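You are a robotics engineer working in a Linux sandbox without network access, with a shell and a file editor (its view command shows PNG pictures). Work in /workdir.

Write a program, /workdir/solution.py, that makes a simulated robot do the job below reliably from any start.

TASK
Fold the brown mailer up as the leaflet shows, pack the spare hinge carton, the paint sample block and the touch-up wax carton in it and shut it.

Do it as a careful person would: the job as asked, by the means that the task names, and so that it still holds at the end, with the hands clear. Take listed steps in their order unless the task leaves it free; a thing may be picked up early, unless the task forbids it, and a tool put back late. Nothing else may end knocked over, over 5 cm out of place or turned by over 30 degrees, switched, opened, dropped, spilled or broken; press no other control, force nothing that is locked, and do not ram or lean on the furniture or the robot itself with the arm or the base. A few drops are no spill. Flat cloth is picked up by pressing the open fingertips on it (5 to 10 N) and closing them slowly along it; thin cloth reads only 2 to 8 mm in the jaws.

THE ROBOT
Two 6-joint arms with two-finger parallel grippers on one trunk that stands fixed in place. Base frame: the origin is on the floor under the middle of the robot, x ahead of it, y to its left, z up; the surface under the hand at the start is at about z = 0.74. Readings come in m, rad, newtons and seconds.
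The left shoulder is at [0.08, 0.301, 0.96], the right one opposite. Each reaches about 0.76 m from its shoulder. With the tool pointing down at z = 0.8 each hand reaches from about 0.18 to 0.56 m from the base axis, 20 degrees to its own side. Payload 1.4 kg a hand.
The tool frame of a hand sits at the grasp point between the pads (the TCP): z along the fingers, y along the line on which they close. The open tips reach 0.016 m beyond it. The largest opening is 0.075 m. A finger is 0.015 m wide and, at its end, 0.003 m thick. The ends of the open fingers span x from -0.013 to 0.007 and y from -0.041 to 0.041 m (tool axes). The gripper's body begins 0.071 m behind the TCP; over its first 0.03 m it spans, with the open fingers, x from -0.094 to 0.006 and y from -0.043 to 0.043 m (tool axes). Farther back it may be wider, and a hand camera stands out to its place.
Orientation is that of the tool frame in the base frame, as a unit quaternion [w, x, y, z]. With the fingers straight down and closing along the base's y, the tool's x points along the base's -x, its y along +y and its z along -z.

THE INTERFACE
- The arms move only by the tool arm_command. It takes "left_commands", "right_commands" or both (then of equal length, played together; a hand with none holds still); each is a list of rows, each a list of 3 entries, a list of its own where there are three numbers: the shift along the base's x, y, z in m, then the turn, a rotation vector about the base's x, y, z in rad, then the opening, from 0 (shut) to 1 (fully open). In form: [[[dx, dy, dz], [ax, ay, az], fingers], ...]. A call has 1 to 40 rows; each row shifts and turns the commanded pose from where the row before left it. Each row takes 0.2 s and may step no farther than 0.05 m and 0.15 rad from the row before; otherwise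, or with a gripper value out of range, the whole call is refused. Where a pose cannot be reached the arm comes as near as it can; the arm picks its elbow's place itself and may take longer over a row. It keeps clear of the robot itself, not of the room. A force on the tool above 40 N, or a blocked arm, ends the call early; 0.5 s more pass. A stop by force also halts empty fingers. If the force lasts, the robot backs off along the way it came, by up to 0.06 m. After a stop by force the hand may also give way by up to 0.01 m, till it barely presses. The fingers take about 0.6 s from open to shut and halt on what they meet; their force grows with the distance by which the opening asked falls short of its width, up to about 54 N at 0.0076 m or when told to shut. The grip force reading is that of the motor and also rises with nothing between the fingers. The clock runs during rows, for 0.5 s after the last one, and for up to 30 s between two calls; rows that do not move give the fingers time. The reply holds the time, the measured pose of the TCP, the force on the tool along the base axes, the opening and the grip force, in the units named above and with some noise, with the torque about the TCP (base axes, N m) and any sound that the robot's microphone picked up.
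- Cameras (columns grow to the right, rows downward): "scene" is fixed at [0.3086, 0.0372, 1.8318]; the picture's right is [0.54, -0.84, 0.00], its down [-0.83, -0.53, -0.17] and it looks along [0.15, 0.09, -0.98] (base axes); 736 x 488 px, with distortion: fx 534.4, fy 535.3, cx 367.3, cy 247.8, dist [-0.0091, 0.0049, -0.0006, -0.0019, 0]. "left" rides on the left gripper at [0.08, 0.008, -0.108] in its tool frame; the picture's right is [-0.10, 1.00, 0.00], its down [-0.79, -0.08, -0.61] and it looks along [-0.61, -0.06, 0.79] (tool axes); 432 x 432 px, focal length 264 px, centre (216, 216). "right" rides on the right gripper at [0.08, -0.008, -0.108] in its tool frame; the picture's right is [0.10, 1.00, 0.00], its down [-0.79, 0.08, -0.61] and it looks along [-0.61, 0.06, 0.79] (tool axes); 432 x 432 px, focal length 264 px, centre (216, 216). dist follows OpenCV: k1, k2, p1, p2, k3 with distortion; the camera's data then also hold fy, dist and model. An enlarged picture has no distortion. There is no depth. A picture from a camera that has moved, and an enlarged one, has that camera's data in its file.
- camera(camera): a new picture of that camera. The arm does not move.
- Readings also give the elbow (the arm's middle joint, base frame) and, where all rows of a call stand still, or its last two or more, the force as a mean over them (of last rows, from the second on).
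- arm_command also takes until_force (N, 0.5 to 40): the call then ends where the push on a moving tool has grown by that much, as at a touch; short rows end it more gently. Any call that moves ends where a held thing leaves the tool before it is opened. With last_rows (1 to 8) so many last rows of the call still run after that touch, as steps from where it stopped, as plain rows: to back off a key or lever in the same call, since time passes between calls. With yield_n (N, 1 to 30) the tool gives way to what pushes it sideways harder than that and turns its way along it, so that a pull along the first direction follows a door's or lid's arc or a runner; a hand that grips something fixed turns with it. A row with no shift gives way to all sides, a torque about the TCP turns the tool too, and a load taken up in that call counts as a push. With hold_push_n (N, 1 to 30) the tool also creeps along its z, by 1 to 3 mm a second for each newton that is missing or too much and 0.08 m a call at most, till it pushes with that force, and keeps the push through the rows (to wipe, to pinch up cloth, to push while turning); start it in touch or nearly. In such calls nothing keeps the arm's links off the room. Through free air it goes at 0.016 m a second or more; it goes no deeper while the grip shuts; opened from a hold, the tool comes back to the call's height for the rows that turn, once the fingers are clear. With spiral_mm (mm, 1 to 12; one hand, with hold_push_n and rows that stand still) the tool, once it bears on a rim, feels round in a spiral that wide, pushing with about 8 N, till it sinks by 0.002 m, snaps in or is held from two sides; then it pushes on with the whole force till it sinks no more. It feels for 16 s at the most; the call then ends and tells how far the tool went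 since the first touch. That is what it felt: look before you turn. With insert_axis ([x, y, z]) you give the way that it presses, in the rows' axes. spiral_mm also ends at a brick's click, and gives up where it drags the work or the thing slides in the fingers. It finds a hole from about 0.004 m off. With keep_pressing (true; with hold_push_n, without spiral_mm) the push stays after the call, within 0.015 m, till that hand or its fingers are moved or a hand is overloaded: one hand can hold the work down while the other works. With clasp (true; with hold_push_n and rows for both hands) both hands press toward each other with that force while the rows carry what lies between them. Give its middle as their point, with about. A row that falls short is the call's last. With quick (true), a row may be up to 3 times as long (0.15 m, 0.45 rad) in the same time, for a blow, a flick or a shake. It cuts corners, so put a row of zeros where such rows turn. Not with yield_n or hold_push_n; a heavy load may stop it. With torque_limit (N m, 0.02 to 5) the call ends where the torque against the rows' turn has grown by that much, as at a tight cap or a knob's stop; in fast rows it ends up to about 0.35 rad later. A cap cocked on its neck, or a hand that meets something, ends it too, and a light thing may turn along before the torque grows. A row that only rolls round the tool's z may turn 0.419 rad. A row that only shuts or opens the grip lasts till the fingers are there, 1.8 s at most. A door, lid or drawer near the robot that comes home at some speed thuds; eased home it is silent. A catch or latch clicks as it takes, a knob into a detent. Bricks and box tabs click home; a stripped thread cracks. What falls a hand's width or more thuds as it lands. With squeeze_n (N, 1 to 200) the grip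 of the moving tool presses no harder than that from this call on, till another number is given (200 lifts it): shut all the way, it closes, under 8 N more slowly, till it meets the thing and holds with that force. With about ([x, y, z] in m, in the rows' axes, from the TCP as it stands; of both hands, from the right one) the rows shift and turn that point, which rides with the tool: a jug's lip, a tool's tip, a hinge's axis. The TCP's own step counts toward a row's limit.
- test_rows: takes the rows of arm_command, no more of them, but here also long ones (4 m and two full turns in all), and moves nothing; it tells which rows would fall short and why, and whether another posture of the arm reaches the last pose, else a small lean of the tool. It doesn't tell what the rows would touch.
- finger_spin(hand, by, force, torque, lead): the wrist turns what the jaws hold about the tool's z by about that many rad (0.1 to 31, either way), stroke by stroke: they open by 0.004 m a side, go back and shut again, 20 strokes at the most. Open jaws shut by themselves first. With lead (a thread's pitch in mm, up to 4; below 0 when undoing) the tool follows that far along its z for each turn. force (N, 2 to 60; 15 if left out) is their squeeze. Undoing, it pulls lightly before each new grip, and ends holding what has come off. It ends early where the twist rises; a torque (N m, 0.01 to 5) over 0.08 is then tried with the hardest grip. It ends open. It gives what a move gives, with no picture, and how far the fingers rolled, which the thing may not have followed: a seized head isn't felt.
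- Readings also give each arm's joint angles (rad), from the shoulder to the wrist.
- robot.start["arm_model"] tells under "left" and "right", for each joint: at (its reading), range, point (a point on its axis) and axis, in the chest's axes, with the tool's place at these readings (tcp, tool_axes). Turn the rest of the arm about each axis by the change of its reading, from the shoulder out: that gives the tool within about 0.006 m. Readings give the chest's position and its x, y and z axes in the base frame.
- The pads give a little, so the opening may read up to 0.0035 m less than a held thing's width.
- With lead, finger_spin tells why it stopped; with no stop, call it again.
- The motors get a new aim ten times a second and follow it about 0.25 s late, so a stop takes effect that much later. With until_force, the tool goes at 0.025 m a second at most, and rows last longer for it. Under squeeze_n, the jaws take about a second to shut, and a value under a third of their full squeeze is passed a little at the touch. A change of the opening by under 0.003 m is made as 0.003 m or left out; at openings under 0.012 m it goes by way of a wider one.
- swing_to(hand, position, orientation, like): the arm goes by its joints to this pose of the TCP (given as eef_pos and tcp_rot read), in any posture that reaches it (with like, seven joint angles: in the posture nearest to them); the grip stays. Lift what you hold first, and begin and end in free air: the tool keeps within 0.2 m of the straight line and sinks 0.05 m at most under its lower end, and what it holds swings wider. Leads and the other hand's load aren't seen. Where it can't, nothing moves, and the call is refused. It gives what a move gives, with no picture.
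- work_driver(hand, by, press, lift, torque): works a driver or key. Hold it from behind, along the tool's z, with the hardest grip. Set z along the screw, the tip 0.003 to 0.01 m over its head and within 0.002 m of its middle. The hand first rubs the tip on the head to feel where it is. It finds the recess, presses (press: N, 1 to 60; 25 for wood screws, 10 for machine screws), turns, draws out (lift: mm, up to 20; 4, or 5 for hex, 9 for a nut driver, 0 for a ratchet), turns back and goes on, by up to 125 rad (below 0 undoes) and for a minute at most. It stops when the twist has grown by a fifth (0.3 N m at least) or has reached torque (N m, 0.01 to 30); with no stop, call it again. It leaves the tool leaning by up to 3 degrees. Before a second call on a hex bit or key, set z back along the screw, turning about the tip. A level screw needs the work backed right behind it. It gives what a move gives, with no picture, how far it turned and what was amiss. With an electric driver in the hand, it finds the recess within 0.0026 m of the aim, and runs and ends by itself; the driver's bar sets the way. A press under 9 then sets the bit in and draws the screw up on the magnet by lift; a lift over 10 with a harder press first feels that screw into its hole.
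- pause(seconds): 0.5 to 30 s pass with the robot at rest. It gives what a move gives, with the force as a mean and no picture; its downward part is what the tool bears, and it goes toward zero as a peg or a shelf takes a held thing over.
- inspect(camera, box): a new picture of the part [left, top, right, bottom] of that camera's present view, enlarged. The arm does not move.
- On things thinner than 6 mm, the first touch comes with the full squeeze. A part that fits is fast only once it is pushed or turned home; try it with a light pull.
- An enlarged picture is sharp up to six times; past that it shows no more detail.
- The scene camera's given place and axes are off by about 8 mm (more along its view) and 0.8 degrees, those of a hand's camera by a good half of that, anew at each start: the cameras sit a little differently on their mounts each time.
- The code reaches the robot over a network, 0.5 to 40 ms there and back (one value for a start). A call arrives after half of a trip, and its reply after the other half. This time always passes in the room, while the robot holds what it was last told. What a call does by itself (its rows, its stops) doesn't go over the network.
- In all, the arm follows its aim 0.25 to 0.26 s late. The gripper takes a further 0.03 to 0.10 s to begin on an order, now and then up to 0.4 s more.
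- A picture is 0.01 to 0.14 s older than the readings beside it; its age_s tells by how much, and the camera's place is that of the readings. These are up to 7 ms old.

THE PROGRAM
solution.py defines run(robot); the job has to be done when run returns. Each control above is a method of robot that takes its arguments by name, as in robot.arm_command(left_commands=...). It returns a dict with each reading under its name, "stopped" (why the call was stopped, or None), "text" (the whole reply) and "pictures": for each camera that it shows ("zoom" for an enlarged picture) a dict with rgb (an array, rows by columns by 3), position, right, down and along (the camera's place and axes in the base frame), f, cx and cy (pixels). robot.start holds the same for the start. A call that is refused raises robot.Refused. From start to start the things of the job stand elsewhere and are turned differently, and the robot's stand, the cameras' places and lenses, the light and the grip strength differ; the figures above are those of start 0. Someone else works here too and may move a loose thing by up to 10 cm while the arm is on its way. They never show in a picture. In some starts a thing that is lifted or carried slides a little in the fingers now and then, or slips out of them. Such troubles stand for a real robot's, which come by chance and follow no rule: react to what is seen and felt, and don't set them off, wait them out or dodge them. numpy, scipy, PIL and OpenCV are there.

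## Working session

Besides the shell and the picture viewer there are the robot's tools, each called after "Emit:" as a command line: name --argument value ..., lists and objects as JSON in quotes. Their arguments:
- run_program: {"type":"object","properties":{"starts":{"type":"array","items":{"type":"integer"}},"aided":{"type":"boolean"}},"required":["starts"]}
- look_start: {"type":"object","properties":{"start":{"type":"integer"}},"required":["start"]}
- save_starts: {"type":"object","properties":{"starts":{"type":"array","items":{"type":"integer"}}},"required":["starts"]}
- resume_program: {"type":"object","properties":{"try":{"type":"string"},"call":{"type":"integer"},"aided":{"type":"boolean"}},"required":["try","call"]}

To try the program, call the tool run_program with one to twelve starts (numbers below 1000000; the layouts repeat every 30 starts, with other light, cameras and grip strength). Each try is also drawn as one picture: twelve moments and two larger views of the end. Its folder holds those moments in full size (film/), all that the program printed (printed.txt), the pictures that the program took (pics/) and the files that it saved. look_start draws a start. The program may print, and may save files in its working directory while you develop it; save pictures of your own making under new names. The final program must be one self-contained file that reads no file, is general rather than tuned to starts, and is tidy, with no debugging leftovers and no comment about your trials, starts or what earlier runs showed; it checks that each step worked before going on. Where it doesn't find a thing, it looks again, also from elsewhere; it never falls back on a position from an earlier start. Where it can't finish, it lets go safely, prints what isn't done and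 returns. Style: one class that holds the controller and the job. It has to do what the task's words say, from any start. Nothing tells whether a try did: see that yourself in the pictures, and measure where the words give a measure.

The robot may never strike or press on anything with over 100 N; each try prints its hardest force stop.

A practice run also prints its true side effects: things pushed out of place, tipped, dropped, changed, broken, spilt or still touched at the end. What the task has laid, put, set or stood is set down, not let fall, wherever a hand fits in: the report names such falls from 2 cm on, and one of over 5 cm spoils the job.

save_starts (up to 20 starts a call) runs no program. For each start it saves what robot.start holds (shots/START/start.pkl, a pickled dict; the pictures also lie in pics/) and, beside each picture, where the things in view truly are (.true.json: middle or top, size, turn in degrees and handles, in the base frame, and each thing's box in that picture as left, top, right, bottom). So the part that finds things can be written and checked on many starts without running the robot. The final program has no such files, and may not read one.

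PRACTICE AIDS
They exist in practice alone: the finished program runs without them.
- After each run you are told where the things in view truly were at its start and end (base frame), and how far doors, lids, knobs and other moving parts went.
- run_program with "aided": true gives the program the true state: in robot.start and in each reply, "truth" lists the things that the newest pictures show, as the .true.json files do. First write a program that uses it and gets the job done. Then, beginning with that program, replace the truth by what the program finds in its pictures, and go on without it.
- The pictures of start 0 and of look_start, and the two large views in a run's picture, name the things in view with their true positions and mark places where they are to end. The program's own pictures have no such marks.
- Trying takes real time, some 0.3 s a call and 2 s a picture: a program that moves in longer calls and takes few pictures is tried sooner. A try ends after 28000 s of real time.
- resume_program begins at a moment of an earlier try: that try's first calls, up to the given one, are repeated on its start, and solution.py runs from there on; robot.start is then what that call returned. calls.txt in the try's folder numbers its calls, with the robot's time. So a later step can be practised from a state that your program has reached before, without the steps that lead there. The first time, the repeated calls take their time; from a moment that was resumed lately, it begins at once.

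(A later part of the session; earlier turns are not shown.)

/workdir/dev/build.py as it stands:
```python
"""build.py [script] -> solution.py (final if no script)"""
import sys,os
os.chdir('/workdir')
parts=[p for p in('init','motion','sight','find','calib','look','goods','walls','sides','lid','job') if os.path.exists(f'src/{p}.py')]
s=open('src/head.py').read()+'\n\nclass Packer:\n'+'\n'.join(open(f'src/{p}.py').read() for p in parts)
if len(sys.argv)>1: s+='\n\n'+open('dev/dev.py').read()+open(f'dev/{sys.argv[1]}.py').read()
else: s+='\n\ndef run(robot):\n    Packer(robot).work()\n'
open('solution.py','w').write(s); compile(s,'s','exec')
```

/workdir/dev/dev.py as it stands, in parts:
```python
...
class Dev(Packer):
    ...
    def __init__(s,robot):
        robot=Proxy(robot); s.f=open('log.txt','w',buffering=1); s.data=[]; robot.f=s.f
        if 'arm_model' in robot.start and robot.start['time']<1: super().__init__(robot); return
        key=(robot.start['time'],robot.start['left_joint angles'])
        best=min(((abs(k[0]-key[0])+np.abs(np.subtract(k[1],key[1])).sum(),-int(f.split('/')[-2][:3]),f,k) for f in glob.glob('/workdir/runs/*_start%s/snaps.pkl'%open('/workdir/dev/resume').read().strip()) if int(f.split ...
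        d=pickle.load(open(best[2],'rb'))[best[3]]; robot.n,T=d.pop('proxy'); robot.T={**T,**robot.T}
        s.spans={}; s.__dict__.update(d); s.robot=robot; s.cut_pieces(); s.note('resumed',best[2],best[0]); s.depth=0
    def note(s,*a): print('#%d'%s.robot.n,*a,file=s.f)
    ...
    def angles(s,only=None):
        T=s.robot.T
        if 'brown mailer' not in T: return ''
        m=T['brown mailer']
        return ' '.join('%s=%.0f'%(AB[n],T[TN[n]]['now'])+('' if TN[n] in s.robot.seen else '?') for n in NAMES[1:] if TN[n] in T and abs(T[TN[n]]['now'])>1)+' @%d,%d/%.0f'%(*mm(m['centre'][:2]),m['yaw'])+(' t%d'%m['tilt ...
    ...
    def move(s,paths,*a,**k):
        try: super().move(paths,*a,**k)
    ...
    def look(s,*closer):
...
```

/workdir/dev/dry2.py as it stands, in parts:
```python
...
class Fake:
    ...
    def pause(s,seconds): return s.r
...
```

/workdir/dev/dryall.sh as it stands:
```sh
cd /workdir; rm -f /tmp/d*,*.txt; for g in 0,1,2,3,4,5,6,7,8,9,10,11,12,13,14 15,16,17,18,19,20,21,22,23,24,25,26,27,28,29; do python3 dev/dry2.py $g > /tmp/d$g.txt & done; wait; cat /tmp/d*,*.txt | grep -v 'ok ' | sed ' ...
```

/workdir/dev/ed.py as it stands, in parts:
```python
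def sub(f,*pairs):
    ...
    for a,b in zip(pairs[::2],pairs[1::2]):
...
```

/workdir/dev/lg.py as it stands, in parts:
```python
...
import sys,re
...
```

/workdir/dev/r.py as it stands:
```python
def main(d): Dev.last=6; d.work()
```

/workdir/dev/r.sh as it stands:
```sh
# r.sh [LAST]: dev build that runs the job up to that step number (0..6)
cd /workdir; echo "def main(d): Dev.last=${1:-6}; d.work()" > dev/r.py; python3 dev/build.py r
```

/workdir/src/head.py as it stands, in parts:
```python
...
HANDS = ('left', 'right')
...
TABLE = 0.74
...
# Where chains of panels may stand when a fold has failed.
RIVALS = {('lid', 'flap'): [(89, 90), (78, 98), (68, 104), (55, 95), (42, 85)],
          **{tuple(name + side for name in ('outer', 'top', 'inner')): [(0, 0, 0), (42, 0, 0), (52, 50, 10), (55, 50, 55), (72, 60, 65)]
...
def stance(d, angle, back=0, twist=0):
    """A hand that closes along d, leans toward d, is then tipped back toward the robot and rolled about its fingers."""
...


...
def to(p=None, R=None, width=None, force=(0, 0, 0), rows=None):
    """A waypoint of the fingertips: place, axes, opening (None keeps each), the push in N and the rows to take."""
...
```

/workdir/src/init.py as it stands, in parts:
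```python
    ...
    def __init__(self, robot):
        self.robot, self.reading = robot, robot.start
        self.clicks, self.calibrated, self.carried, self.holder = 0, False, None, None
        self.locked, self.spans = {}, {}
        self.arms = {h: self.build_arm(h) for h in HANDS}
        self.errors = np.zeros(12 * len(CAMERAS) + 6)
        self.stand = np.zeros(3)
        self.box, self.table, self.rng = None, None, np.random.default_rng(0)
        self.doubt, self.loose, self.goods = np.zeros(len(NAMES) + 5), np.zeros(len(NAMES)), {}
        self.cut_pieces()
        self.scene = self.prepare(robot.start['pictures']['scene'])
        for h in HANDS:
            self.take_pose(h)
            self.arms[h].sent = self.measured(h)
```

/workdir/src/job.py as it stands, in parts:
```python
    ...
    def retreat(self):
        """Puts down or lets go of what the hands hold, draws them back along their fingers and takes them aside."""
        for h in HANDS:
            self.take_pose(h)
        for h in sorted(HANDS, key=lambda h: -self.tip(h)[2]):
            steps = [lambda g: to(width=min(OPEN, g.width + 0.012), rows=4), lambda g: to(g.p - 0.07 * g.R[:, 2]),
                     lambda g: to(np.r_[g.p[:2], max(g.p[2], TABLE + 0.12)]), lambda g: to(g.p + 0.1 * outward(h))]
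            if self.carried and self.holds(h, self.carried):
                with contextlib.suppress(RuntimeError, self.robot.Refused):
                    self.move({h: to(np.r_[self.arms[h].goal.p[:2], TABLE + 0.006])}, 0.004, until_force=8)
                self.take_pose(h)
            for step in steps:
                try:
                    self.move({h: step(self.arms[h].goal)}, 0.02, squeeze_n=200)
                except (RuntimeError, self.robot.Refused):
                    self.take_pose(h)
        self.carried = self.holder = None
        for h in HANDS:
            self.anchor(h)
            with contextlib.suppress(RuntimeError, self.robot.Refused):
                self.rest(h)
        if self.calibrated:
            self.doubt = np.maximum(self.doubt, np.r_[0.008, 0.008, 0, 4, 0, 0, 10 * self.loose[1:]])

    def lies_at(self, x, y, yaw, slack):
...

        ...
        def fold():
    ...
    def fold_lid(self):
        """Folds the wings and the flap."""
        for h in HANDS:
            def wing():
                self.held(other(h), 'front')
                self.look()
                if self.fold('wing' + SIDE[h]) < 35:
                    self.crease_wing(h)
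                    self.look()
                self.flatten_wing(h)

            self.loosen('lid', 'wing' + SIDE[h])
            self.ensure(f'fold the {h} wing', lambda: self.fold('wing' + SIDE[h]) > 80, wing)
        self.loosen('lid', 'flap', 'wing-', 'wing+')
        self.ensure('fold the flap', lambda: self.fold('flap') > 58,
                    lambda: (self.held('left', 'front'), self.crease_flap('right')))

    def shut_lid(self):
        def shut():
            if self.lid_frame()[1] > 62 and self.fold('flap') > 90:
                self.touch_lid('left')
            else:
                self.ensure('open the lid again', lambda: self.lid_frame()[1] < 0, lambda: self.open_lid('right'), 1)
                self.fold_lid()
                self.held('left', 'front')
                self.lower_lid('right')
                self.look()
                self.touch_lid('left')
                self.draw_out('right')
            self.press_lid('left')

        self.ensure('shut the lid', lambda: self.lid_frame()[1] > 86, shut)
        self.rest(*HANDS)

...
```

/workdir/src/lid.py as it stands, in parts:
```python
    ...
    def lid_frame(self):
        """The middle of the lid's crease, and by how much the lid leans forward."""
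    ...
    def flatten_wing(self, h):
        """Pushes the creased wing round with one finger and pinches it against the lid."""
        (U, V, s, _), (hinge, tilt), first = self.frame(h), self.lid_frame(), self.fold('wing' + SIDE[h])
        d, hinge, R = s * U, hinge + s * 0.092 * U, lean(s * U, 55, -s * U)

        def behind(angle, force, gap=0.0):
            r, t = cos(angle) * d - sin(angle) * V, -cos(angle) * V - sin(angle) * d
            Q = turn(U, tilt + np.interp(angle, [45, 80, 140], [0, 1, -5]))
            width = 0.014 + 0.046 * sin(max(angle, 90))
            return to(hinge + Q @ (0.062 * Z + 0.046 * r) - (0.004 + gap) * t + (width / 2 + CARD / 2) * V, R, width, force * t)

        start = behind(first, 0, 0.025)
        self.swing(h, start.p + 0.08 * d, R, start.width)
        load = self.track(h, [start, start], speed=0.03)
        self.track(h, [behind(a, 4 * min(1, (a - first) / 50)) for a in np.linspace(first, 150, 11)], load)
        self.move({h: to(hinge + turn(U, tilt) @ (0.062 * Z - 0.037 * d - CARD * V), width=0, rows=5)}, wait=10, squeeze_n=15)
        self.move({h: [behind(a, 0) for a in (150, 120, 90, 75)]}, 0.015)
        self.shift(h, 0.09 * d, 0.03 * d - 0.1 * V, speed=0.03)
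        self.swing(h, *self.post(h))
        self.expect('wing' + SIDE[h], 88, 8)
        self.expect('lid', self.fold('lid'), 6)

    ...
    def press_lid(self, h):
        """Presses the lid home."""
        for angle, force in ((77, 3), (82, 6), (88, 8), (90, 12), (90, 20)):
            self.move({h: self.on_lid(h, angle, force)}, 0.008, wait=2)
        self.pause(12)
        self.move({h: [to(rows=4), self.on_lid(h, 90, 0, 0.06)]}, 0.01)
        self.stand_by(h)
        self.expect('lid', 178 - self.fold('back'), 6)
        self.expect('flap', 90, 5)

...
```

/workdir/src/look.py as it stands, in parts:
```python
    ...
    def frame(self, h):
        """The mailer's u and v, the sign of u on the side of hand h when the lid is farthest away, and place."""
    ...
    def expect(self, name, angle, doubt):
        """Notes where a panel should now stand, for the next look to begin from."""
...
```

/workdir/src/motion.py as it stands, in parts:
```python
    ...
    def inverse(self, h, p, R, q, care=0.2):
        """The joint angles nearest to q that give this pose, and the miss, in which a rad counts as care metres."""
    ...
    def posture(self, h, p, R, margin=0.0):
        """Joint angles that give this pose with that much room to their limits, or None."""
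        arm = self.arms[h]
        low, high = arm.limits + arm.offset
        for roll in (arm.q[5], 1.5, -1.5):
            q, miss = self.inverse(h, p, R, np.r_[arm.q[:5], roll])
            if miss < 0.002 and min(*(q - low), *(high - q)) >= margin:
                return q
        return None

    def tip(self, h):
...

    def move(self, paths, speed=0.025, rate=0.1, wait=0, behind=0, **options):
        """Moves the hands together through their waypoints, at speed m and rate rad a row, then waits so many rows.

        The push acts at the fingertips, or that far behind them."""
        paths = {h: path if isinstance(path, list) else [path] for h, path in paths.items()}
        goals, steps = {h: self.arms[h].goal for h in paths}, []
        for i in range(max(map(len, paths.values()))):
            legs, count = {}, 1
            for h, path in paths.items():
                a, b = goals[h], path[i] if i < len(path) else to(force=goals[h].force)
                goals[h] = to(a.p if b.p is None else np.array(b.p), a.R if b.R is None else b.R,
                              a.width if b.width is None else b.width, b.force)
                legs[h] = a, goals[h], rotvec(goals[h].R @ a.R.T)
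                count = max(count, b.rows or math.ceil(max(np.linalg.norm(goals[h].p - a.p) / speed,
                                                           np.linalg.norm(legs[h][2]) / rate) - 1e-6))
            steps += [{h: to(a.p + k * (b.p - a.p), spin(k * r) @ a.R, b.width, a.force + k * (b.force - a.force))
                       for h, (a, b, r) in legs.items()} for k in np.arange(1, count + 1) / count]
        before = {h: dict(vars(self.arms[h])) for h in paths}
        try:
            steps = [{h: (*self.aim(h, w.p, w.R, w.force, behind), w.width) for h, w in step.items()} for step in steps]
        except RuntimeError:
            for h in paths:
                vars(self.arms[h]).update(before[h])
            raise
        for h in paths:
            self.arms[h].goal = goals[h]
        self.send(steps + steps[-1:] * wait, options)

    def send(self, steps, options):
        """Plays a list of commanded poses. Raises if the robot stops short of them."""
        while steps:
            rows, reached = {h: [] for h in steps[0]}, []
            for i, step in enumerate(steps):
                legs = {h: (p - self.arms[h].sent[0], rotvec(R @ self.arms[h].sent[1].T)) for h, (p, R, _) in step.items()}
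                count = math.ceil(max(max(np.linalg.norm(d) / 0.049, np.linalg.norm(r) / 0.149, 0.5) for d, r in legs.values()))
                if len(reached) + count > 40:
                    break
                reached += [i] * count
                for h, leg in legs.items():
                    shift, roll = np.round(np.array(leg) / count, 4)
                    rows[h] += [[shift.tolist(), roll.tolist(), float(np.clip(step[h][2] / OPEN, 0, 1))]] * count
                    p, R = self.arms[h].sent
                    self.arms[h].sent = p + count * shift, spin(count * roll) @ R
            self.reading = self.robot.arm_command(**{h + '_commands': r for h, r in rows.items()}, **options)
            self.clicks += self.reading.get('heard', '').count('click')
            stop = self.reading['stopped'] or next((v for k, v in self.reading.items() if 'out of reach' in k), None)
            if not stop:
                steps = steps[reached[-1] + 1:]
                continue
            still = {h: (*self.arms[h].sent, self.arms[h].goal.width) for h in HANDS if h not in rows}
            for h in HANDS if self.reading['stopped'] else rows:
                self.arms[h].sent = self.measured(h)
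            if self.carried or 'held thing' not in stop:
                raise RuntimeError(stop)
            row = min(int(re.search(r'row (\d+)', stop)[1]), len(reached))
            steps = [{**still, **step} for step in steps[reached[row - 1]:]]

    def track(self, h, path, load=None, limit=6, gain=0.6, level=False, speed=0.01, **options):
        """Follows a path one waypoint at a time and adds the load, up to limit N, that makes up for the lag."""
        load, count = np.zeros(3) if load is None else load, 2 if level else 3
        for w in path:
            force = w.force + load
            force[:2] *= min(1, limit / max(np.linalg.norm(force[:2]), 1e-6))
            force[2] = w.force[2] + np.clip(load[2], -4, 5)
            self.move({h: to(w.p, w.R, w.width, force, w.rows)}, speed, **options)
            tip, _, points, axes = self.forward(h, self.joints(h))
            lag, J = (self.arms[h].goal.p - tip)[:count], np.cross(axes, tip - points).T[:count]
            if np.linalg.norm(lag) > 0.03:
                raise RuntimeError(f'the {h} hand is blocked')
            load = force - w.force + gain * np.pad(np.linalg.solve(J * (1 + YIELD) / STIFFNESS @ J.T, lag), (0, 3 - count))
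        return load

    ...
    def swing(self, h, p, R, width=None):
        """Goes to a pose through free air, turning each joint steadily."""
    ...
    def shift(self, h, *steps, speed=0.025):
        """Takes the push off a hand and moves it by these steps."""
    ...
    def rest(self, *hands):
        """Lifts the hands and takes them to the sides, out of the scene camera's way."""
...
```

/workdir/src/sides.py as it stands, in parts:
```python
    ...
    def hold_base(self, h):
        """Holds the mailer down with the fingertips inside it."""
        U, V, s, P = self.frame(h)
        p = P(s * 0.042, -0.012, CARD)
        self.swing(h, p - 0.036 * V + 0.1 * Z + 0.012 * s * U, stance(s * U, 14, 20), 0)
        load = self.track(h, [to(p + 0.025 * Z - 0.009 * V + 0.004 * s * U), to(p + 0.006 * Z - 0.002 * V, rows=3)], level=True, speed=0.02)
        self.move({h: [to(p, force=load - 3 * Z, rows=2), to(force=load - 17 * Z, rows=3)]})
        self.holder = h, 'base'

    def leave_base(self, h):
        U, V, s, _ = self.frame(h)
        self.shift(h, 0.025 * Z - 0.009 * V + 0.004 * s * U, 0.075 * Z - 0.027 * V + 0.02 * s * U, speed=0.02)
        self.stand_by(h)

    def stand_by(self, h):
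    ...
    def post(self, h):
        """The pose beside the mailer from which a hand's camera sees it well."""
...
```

```bash
cd /workdir; python3 dev/lg.py 126_14 'TRY fold the right wing' 'END' XXX | grep -v "track" | head -50; python3 dev/lg.py 126_14 'TRY fold the flap' 'TROUBLE' XXX;  python3 dev/lg.py 126_16 'TRY roll the left' 'TROUBLE' | tail -14
```

```text
== 126_14
#542 TRY fold the right wing 
#543 leave_front r e[6 5 6] w35  
#544 swing r e[2 -2 3] w35  
#545 swing l e[-6 6 -4] w46  
#547 hold_front l e[1 -2 1] F[0 0 -11] w3  @408,-11/-92
#549 LOOK32 sr s246 0s 1,0/-0.0 I+:90(86) | 
#550 swing r e[-1 -2 -2] w45  
#551 crease_wing r e[-1 1 -5] w2  
#558 crease_wing r e[6 1 6] w38  W+=48 @408,-12/-92
#559 shift r e[4 -1 4] w38  
#561 LOOK33 sr s183 1s 1,0/-0.1 I+:90(86) | 
#562 swing r e[0 -2 -3] w60  
#576 flatten_wing r e[2 -1 -1] w8  W+=172 L=0
#577 flatten_wing r e[4 -1 1] w60  W+=94
#578 shift r e[1 -1 1] w60  
#579 swing r e[3 1 3] w60  
#581 LOOK34 sr s221 1s 1,0/-0.0 I+:90(86) | 
#582 SNAP fold the right wing 
#582 TRY fold the flap 
#583 swing r e[-6 4 -3] w68  
#586 crease_flap r e[-4 4 -4] w2  BW=87 L=-4 TF=33 @409,-12/-91
#595 STOP stopped in row 2 (right hand): the arm was blocked; the commanded pose is now the measured one [0.504, 0.426, 0.0, 2.279, -0.089, 0.831, -0. 
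#595 TROUBLE fold the flap stopped in row 2 (right hand): the arm was blocked; the commanded pose is now the measured one send 
#596 retreat r e[1 1 7] w14  BW=87 L=-32 TF=110
#597 retreat r e[1 7 14] w14  L=-9 TF=87 W+=92 @409,-12/-92
#598 retreat r e[1 5 14] w14  
#599 retreat r e[2 -5 -1] w14  BW=90 W+=77 @409,-13/-92
#600 retreat l e[-4 0 -5] w15  
#601 retreat l e[6 0 1] w15  @409,-12/-92
#602 retreat l e[3 -1 3] w15  
#603 retreat l e[0 2 -5] w15  
#605 rest l e[-3 0 1] w15  
#606 rest l e[1 0 1] w15  L=-14 TF=63
#608 rest r e[-1 -1 -1] w14  
#609 rest r e[3 -8 2] w14  
#610 LOOK35 s s71 1s 0,0/-0.4 L:87(-14) TF:102(63) W+:95(77) | 
#611 SNAP fold the flap 
#611 STEP shut_lid 
#611 END 
== 126_14
#582 TRY fold the flap 
#583 swing r e[-6 4 -3] w68  
#584 track r e[-1 -1 -4] w68  
#585 track r e[-3 -1 -2] w68  
#586 crease_flap r e[-4 4 -4] w2  BW=87 L=-4 TF=33 @409,-12/-91
#587 track r e[-4 3 1] F[2 0 0] w2  L=-2
#588 track r e[-2 3 2] F[4 0 -1] w2  L=-7 TF=44
#589 track r e[0 2 3] F[5 0 -2] w2  L=-12 TF=56
#590 track r e[3 3 3] F[5 0 -3] w2  L=-17 TF=69
#591 track r e[2 3 6] F[4 -1 -3] w2  BW=85 L=-21 TF=79
#592 track r e[4 4 7] F[4 -1 -3] w2  L=-26 TF=91
#593 track r e[4 3 8] F[2 -1 -3] w2  L=-31 TF=102
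#594 track r e[3 4 11] F[0 -2 -3] w2  L=-36 TF=113
#595 STOP stopped in row 2 (right hand): the arm was blocked; the commanded pose is now the measured one [0.504, 0.426, 0.0, 2.279, -0.089, 0.831, -0. 
#595 track r e[3 6 15] F[0 -2 -4] w2  L=-42 TF=124
#595 TROUBLE fold the flap stopped in row 2 (right hand): the arm was blocked; the commanded pose is now the measured one send 
#380 hold_base r e[0 6 4] F[0 0 -17]  O-=6 @405,6/-87
#381 raise_side l e[1 -4 5] F[0 -2 0]  O-=81 T-=7 I-=7
#382 raise_side l e[1 1 0]  O-=38 T-=1 I-=1
#383 shift l e[4 0 -2]  
#384 stand_by l e[-2 -3 2]  
#386 LOOK19 sl s216 1s 0,0/0.3 I+:90(86) | 
#387 SNAP raise the left side 
#388 roll_side l e[-8 1 -3] w30  
#389 roll_side l e[-2 -3 -1] F[0 -2 -1] w50  O-=87 T-=4 I-=4
#390 roll_side l e[-8 -4 -1] F[0 -1 -4] w70  O-=90 T-=56 I-=13
#391 roll_side l e[-1 -3 -2] F[0 -2 -5] w42  T-=100 I-=23
#392 roll_side l e[-3 -3 -5] F[0 -2 -6] w37  I-=43
#393 shift r e[34 29 -111]  
#393 TROUBLE roll the left side in row 2 (row 2: the arm would meet the other arm; short by 0.045 m and 0.122 rad) send 
```

```bash
cd /workdir; grep -h "STOP.*blocked" runs/126_start14/log.txt | cut -c90-; for s in 0 1 5 7 8 15 17 18; do echo -n "$s: "; grep "track<crease_flap" runs/126_start$s/log.txt | tail -3 | sed -E 's/.* r (e\[[^]]*\]) (F\[[^]]*\]).* (L=-?[0-9]+\??) (TF=[0-9]+).*/\1\2 \3 \4/' | tr -s ' ' | tr '\n' ';'; echo; done; grep gauge runs/126_start14/log.txt | cut -c1-220; python3 dev/lg.py 126_15 'TRY pack the paint' 'SNAP' | head -20; ls runs/126_start14/film; grep -n "" runs/126_start14/calls.txt | sed -n 594,597p
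```

```text
he measured one [0.504, 0.426, 0.0, 2.279, -0.089, 0.831, -0.901] [0.592, 0.661, 0.0, 2.241, -1.075, 1.695, -1.398]
0: e[ 2 3 11]F[-1 -2 -3] L=-38 TF=114;e[ 2 3 11]F[-1 -2 -4] L=-44 TF=125;e[5 4 9]F[-1 -2 -5] L=-53 TF=138;
1: e[ 3 3 10]F[ 0 -1 -3] L=-36 TF=112;e[ 2 4 12]F[-1 -2 -4] L=-42 TF=124;e[ 5 5 11]F[-2 -2 -4] L=-51 TF=136;
5: e[ 4 3 11]F[ 2 -1 -4] L=-37 TF=113;e[ 3 3 12]F[ 0 -2 -4] L=-44 TF=124;e[ 6 5 10]F[-1 -2 -5] L=-53 TF=138;
7: e[ 3 3 11]F[ 0 -1 -3] L=-35 TF=112;e[ 3 2 13]F[-1 -1 -4] L=-42 TF=124;e[ 5 3 12]F[-1 -1 -4] L=-50 TF=136;
8: e[ 3 2 10]F[ 2 -1 -4] L=-35 TF=112;e[ 2 3 12]F[ 1 -1 -4] L=-41 TF=123;e[ 5 4 11]F[ 0 -1 -5] L=-50 TF=136;
15: e[ 4 1 11]F[ 1 -1 -3] L=-34 TF=111;e[ 4 2 15]F[ 0 -1 -4] L=-41 TF=123;e[ 6 4 14]F[-1 -1 -5] L=-49 TF=135;
17: e[ 4 4 13]F[ 0 -1 -4] L=-37 TF=113;e[ 4 3 15]F[-1 -2 -4] L=-43 TF=125;e[ 6 4 14]F[-2 -2 -5] L=-52 TF=137;
18: e[ 4 3 12]F[ 1 -1 -4] L=-35 TF=112;e[ 3 3 14]F[-1 -1 -4] L=-41 TF=123;e[ 6 4 13]F[-2 -2 -5] L=-50 TF=136;
#80 gauge (array([0.484, 0.06 , 0.   ]), array([0.484, 0.078, 0.   ]), np.float64(2.733451230267832)) namespace(near=np.float64(0.18), far=np.float64(0.7))
== 126_15
#500 TRY pack the paint sample block 
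#502 track l e[-2 0 -4] w75  
#504 track l e[-6 -3 0] F[0 0 1] w75  
#505 pick l e[3 2 -1] F[0 0 1]  
#506 pick l e[8 5 3] w75  
#517 track l e[0 0 -2] w75  
#519 track l e[-6 -2 1] F[0 0 1] w75  
#520 pick l e[0 0 -2] F[0 0 1] w50  
#521 bring l e[3 2 -1] w50  
#522 track l e[2 2 1] w50  
#523 set_down l e[-2 -1 -3] F[0 0 -1] w50  
#524 set_down l e[0 -1 -5] F[0 0 -1] w59  
#525 shift l e[4 2 -2] w59  
#527 LOOK31 s s129 0s 1,0/0.6 | 
#528 SNAP pack the paint sample block 
00_0s.png
01_39s.png
02_78s.png
03_141s.png
04_175s.png
05_245s.png
06_345s.png
07_491s.png
08_639s.png
09_788s.png
10_924s.png
11_1076s.png
594:594 1047.9 s arm_command
595:595 1049.4 s arm_command
596:596 1050.7 s arm_command
597:597 1052.0 s arm_command
```

```bash
cd /workdir; cat > /tmp/e.py <<'E'
import sys; sys.path.insert(0,'dev')
from ed import *
sub('motion',"for roll in (arm.q[5], 1.5, -1.5):\n            q, miss = self.inverse(h, p, R, np.r_[arm.q[:5], roll])",
"for seed in (arm.q, np.r_[arm.q[:5], 1.5], np.r_[arm.q[:5], -1.5], arm.at):\n            q, miss = self.inverse(h, p, R, seed)",
"behind=0, **options):","behind=0, patience=0, **options):",
"self.send(steps + steps[-1:] * wait, options)","self.send(steps + steps[-1:] * wait, patience, options)",
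'''def send(self, steps, options):
        """Plays a list of commanded poses. Raises if the robot stops short of them."""''',
'''def send(self, steps, patience, options):
        """Plays a list of commanded poses. Raises if the robot stops short; an arm may stick patience times."""''',
"""            if self.carried or 'held thing' not in stop:
""","""            if patience and 'blocked' in stop:
                patience -= 1
            elif self.carried or 'held thing' not in stop:
""","w.rows)}, speed, **options)","w.rows)}, speed, patience=2)","speed=0.01, **options):","speed=0.01):")
sub('sides',"stance(s * U, 14, 20), 0)","stance(s * U, 20, 20), 0)","0.1 * Z + 0.012 * s * U","0.1 * Z + 0.015 * s * U",
"""        U, V, s, _ = self.frame(h)
        self.shift(h, 0.025 * Z - 0.009 * V + 0.004 * s * U, 0.075 * Z - 0.027 * V + 0.02 * s * U, speed=0.02)
""","""        U, V, s, _ = self.frame(h)
        self.move({h: to(R=stance(s * U, 23, 20), rows=2)})
        self.shift(h, 0.025 * Z - 0.009 * V + 0.006 * s * U, 0.075 * Z - 0.027 * V + 0.025 * s * U, speed=0.02)
""")
sub('head',"[(89, 90), (78, 98), (68, 104), (55, 95), (42, 85)]","[(89, 90), (78, 98), (68, 104), (55, 62), (42, 85), (20, 75), (0, 75), (-17, 75)]")
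sub('job',"""            with contextlib.suppress(RuntimeError, self.robot.Refused):
                self.rest(h)
""","""            with contextlib.suppress(RuntimeError, self.robot.Refused):
                if self.calibrated and self.fold('front') > 50 and self.lies_at(0.42, 0, -90, 0.08):
                    self.swing(h, *self.post(h))
                else:
                    self.rest(h)
""","lambda: self.lid_frame()[1] > 86, shut)","lambda: self.pressed and self.lid_frame()[1] > 86, shut)")
sub('lid',"""        self.pause(12)
""","""        self.pressed = abs(self.tip(h)[2] - self.arms[h].goal.p[2]) < 0.008
        self.pause(12)
""")
sub('init',"self.locked, self.spans = {}, {}","self.locked, self.spans, self.pressed = {}, {}, False")
sub('dev/dev.py',"s.spans={};","s.spans={}; s.pressed=False;")
E
python3 /tmp/e.py; sh dev/r.sh; grep -h "press_lid.*-20\]" runs/126*/log.txt | cut -c1-70; cat dev/lk.py; python3 dev/lk.py 126_14 35 36; grep -n "track(" src/*.py | grep -v "def " | grep -E "wait|squeeze|behind="
```

```text
#677    press_lid<shut<act l e[-1  1 -4] F[  0   0 -20] w0  FW=89 BW=9
#628    press_lid<shut<act l e[ 0  2 -3] F[  0   0 -20] w0  FW=89 BW=9
#702    press_lid<shut<act l e[ 2  4 -3] F[  0   0 -20] w0  FW=89 BW=9
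#654    press_lid<shut<act l e[3 4 1] F[  0   0 -20] w0  FW=89 BW=91 L
#681    press_lid<shut<act l e[ 0  3 -2] F[  0   0 -20] w0  FW=89 BW=9
#646    press_lid<shut<act l e[ 2  4 -1] F[  0   0 -20] w0  FW=89 BW=9
#665    press_lid<shut<act l e[ 1  3 -3] F[  0   0 -20] w0  FW=89 BW=9
#653    press_lid<shut<act l e[-3  4 -4] F[  0   0 -20] w0  FW=89 BW=9
"""lk.py RUN_START [from [to]]: offline look vs truth"""
import sys,time; sys.path.insert(0,'/workdir/dev')
from snap import *
a=sys.argv+['0','999'][len(sys.argv)-2:]; D=data(a[1]); d=load(a[1],9999)
for i,e in enumerate(D):
    if not int(a[2])<=i<=int(a[3]): continue
    d.box,d.doubt,d.loose=e['box'].copy(),e['doubt'].copy(),e['loose']
    if d.doubt[3]>5: d.box[:4]=e['got'][:4]; d.doubt[3]=3
    vs=views(d,e); t=time.time(); f=d.follow(vs,d.box); new,old=S.diff(f.box,e['true']),S.diff(e['got'],e['true'])
    if os.environ.get('A') or ':' in new+old: print(i,e['where'][:8],'s%.0f %.0fs'%(f.score,time.time()-t),new,'|| was',old)
    if os.environ.get('P'): cv2.imwrite('/tmp/a.png',draw(d,vs,f.box,e['true'] if os.environ['P']=='2' else None))
35 fold_lid s99 1s 2,0/-0.0  || was 0,0/-0.4 L:87(-14) TF:102(63) W+:95(77)
```

```bash
cd /workdir; cat > dev/s1.py <<'E'
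def main(d):
    Dev.snap=lambda s,n:s.note('SNAP',n,s.angles())
    d.expect('lid',-10,10); d.expect('flap',70,10); d.expect('wing+',90,10)
    for h in HANDS: d.swing(h,*d.post(h))
    d.look(); d.step=6; d.shut_lid()
E
echo 14 > dev/resume; python3 dev/build.py s1
```

```text
(no output)
```

Emit:
resume_program --try "126_start14" --call 611 --aided true

```text
start 14: the program ran to its end; ended at 1303 s after 151 calls; force stops 0; side effects: spares lid is still touched; spares flap is still touched; picture: runs/127_start14/film.png
truly, at the start (base frame, m): brown mailer middle [0.484, 0.06, 0.741], turned 41.0 degrees; spare hinge carton middle [0.25, 0.332, 0.75], turned -33.0 degrees; brown mailer inside top [0.481, 0.063, 0.743], turned 41.0 degrees; paint sample block middle [0.314, 0.427, 0.748], turned -17.0 degrees; touch-up wax carton middle [0.425, -0.241, 0.749], turned 65.0 degrees; brown mailer tuck flap middle [0.302, 0.267, 0.741], turned to -0.0 degrees (shut 90.0, open 0.0); brown mailer lid middle [0.361, 0.2, 0.741], turned to -0.0 degrees (shut 90.0, open 0.0); brown mailer right lid wing middle [0.448, 0.278, 0.741], turned to 0.0 degrees (shut 90.0, open 0.0); brown mailer left lid wing middle [0.273, 0.124, 0.741], turned to 0.0 degrees (shut 90.0, open 0.0); brown mailer back wall middle [0.422, 0.131, 0.741], turned to -0.0 degrees (shut 90.0, open 0.0); brown mailer right back ear middle [0.519, 0.214, 0.741], turned to 0.0 degrees (shut 90.0, open 0.0); brown mailer left back ear middle [0.327, 0.046, 0.741], turned to 0.0 degrees (shut 90.0, open 0.0); brown mailer right outer wall middle [0.586, 0.15, 0.741], turned to 0.0 degrees (shut 90.0, open 0.0); brown mailer right wall top middle [0.613, 0.173, 0.741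], turned to 0.0 degrees (shut 90.0, open 0.0); brown mailer left inner wall middle [0.328, -0.076, 0.741], turned to 0.0 degrees (shut 90.0, open 0.0); brown mailer left outer wall middle [0.382, -0.03, 0.741], turned to 0.0 degrees (shut 90.0, open 0.0)
truly, at the end (base frame, m): brown mailer middle [0.342, -0.178, 0.741], turned -146.0 degrees; spare hinge carton middle [0.282, -0.197, 0.753], turned -56.0 degrees; brown mailer inside top [0.344, -0.182, 0.743], turned -146.0 degrees; paint sample block middle [0.379, -0.129, 0.751], turned -56.0 degrees; touch-up wax carton middle [0.325, -0.166, 0.752], turned -56.0 degrees; brown mailer tuck flap middle [0.357, -0.201, 0.91], turned to 119.3 degrees (shut 90.0, open 0.0); brown mailer right lid wing middle [0.275, -0.264, 0.865], turned to 63.5 degrees (shut 90.0, open 0.0); brown mailer lid middle [0.373, -0.225, 0.866], turned to 3.3 degrees (shut 90.0, open 0.0); brown mailer right wall top middle [0.259, -0.234, 0.806], turned to 94.3 degrees (shut 90.0, open 0.0); brown mailer back wall middle [0.376, -0.229, 0.774], turned to 91.2 degrees (shut 90.0, open 0.0); brown mailer right inner wall middle [0.262, -0.232, 0.774], turned to 85.0 degrees (shut 90.0, open 0.0); brown mailer right outer wall middle [0.256, -0.236, 0.774], turned to 89.6 degrees (shut 90.0, open 0.0); brown mailer left lid wing middle [0.435, -0.154, 0.865], turned to 93.3 degrees (shut 90.0, open 0.0); brown mailer front wall middle [0.308, -0.127, 0.774], turned to 90.4 degrees (shut 90.0, open 0.0); brown mailer left wall top middle [0.425, -0.123, 0.806], turned to 94.1 degrees (shut 90.0, open 0.0); brown mailer left inner wall middle [0.422, -0.125, 0.774], turned to 85.3 degrees (shut 90.0, open 0.0)
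truly, parts that move: brown mailer tuck flap turns from 90 (shut) to 0 (open) degrees: -0 at the start, -0.8 to 164 on the way, 119.3 at the end; brown mailer lid turns from 90 (shut) to 0 (open) degrees: -0 at the start, -42.2 to 37.4 on the way, 3.3 at the end; brown mailer right lid wing turns from 90 (shut) to 0 (open) degrees: 0 at the start, -1.3 to 172 on the way, 63.5 at the end; brown mailer left lid wing turns from 90 (shut) to 0 (open) degrees: 0 at the start, -0.4 to 172 on the way, 93.3 at the end; brown mailer back wall turns from 90 (shut) to 0 (open) degrees: -0 at the start, -0 to 149.1 on the way, 91.2 at the end; brown mailer right back ear turns from 90 (shut) to 0 (open) degrees: 0 at the start, -32.1 to 154.5 on the way, 89.6 at the end; brown mailer left back ear turns from 90 (shut) to 0 (open) degrees: 0 at the start, -32.1 to 157.7 on the way, 89.6 at the end; brown mailer right outer wall turns from 90 (shut) to 0 (open) degrees: 0 at the start, 0 to 90.4 on the way, 89.6 at the end
Trying to shut the lid: the right hand is blocked
Trying to fold the flap: the right hand is blocked
Trying to shut the lid: the right hand is blocked
FAILED RuntimeError('the mailer is not seen')
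```

```bash
cd /workdir; python3 dev/lg.py 127_14 'resumed' 'END' | head -100
```

```text
== 127_14
#611 resumed /workdir/runs/126_start14/snaps.pkl 0.0 
#612 swing l e[-1 1 -5] w15  FW=90 BW=90 L=-14 TF=63 FE-=90 BE-=90 W-=94 O-=90 T-=93 I-=86 FE+=90 BE+=90 W+=77 O+=90 T+=93 I+=86 @409,-12/-92
#613 swing r e[0 -3 -2] w14  
#616 LOOK0 slr s356 3s 1,0/-0.1 | 
#616 STEP shut_lid 
#616 TRY shut the lid 
#616 TRY fold the right wing 
#618 track l e[-2 2 -4] w45  
#619 hold_front l e[2 -3 1] F[0 0 -11] w2  @411,-13/-92
#621 LOOK1 sr s197 0s 0,1/-0.3 | 
#623 track r e[-4 1 -2] w60  
#624 track r e[0 3 -3] F[1 0 0] w60  
#625 track r e[2 -4 0] F[0 -1 1] w60  
#626 track r e[1 0 1] F[0 0 1] w60  W+=88
#627 track r e[0 2 0] F[0 1 0] w60  W+=97
#628 track r e[0 1 0] F[0 1 1] w60  W+=103
#629 track r e[1 3 1] F[0 1 1] w57  W+=112
#630 track r e[2 2 4] F[0 1 1] w57  W+=117
#631 track r e[5 2 5] F[1 1 1] w54  L=-17 W+=126
#632 track r e[4 1 5] F[0 0 1] w50  W+=130
#633 track r e[4 -1 3] w46  W+=135
#634 track r e[5 -2 4] F[0 -1 0] w42  W+=143
#635 track r e[3 -3 1] F[0 -1 0] w37  W+=148
#636 flatten_wing r e[-3 -1 1] w8  L=-5 W+=172 @411,-12/-92
#637 flatten_wing r e[2 0 1] w60  L=-16 W+=99 @411,-13/-92
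#638 shift r e[3 0 3] w60  
#641 LOOK2 sr s206 1s 1,1/-0.1 | 
#641 SNAP fold the right wing 
#643 track r e[2 1 -1] w39  
#644 track r e[-3 -2 -3] w39  
#645 track r e[1 -1 -1] w39  
#646 track r e[6 0 4] F[0 0 -1] w46  TF=70
#647 track r e[2 2 2] F[0 0 -3] w52  L=-12 TF=97
#648 track r e[6 1 6] F[0 0 -4] w52  L=-10 TF=112
#649 track r e[11 2 16] F[0 0 -4] w46  TF=115
#650 track r e[-1 3 24] F[-1 0 -5] w33  L=2
#651 track r e[-34 -2 -2] F[-1 1 -7] w33  L=32
#651 TROUBLE shut the lid the right hand is blocked track 
#652 retreat r e[1 1 -4] w45  
#653 retreat r e[6 2 -4] w45  BW=88
#654 retreat r e[2 -1 -3] w45  
#655 retreat r e[0 -1 0] w45  
#656 retreat l e[-1 0 -2] w14  L=11 T-=95
#657 retreat l e[8 -4 2] w14  TF=65 @411,-12/-92
#658 retreat l e[8 -3 4] w14  
#659 retreat l e[2 -1 -4] w14  
#666 LOOK3 slr s338 3s 0,0/-0.1 T-:90(95) I-:90(85) | 
#666 SNAP shut the lid 
#666 TRY shut the lid 
#666 TRY open the lid again 
#668 hold_rim l e[-9 2 -4]  
#669 track l e[-3 1 -1]  
#670 track l e[-1 1 0]  
#671 hold_rim l e[-2 0 1] F[0 0 -20]  
#673 track r e[-1 -1 -2]  
#674 track r e[1 1 2]  L=9
#675 track r e[6 3 1]  L=2
#676 track r e[5 1 2]  L=-3 TF=61
#677 track r e[2 0 2] F[1 0 0]  L=-6
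#678 track r e[3 0 1] F[1 0 0]  L=-12 TF=59
#679 track r e[5 -2 -2] F[1 0 0]  L=-16 TF=45
#680 track r e[-1 -5 -7] F[1 0 0]  TF=36
#681 track r e[3 1 13] F[1 0 0]  L=-20 TF=38
#682 track r e[7 0 -10] F[1 0 -1]  L=-28 TF=36
#683 track r e[3 2 5] F[1 0 0]  BW=86 TF=28
#684 track r e[-1 0 2] F[1 0 -1]  L=-31 TF=25
#685 track r e[-7 1 -7] F[1 0 -1]  L=-37 TF=31
#686 open_lid r e[-3 -4 -8]  BW=89 L=-13 TF=48
#687 shift r e[5 5 5]  
#689 leave_rim l e[6 0 4]  
#690 stand_by l e[12 -6 3]  
#693 LOOK4 slr s392 3s 1,0/-0.2 I-:90(86) | 
#693 SNAP open the lid again 
#693 TRY fold the flap 
#695 track l e[-5 4 -6] w45  
#696 hold_front l e[1 -1 0] F[0 0 -11] w2  @412,-13/-92
#698 track r e[-1 -1 -5] w68  
#699 track r e[-3 0 -3] F[0 0 1] w68  
#700 crease_flap r e[0 0 -1] F[0 0 1] w2  TF=51
#701 track r e[0 0 1] F[2 0 -1] w2  L=-17 TF=57
#702 track r e[2 -1 1] F[3 0 -2] w2  L=-21 TF=66
#703 track r e[3 -1 2] F[4 0 -2] w2  L=-24 TF=75
#704 track r e[3 0 4] F[3 0 -2] w2  L=-27 TF=83
#705 track r e[2 2 5] F[2 0 -2] w2  BW=87 L=-31 TF=92
#706 track r e[3 1 5] F[1 -1 -3] w2  L=-35 TF=101
#707 track r e[3 1 7] F[0 -1 -3] w2  L=-38 TF=109
#708 track r e[3 0 12] F[0 -1 -3] w2  BW=85 TF=115
#709 track r e[2 1 24] F[0 -1 -4] w6  @413,-12/-92
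#710 track r e[3 3 34] F[2 0 -5] w10  L=-41
#710 TROUBLE fold the flap the right hand is blocked track 
#711 retreat r e[5 0 12] w23  TF=102
#712 retreat r e[2 14 9] w23  BW=90 L=-14 TF=105 W+=96
#713 retreat r e[1 14 9] w23  
#714 retreat r e[-2 -4 -15] w22  W+=62 @414,-14/-92
#715 retreat l e[0 -1 -1] w14  @414,-13/-92
#716 retreat l e[9 -1 5] w14  @414,-12/-93
#717 retreat l e[7 -1 4] w14  
#718 retreat l e[3 0 -2] w14  
#725 LOOK5 slr s342 3s 0,0/0.1 T-:90(95) I-:90(85) W+:74(63) | L=-20 TF=65
```

```bash
cd /workdir; cat > /tmp/e.py <<'E'
import sys; sys.path.insert(0,'dev')
from ed import *
sub('lid',"width=0, rows=5)}, wait=10, squeeze_n=15)","width=0, rows=5)}, wait=4, squeeze_n=15)")
sub('job',"lambda g: to(g.p - 0.07 * g.R[:, 2]),\n","lambda g: to(g.p - draw * g.R[:, 2]),\n",
"            steps = [lambda g: to(width=min","            draw = 0.14 if self.tip(h)[2] > TABLE + 0.11 and abs(self.tip(h)[1]) < 0.12 else 0.07\n            steps = [lambda g: to(width=min",
"lambda: self.fold('flap') > 58,","lambda: self.fold('flap') > 58 and self.lid_frame()[1] < 0,",
"lambda: self.lid_frame()[1] < 0, lambda: self.open_lid","lambda: self.lid_frame()[1] < 8, lambda: self.open_lid")
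E
python3 /tmp/e.py; sh dev/r.sh; sh dev/dryall.sh
```

```text
30
```

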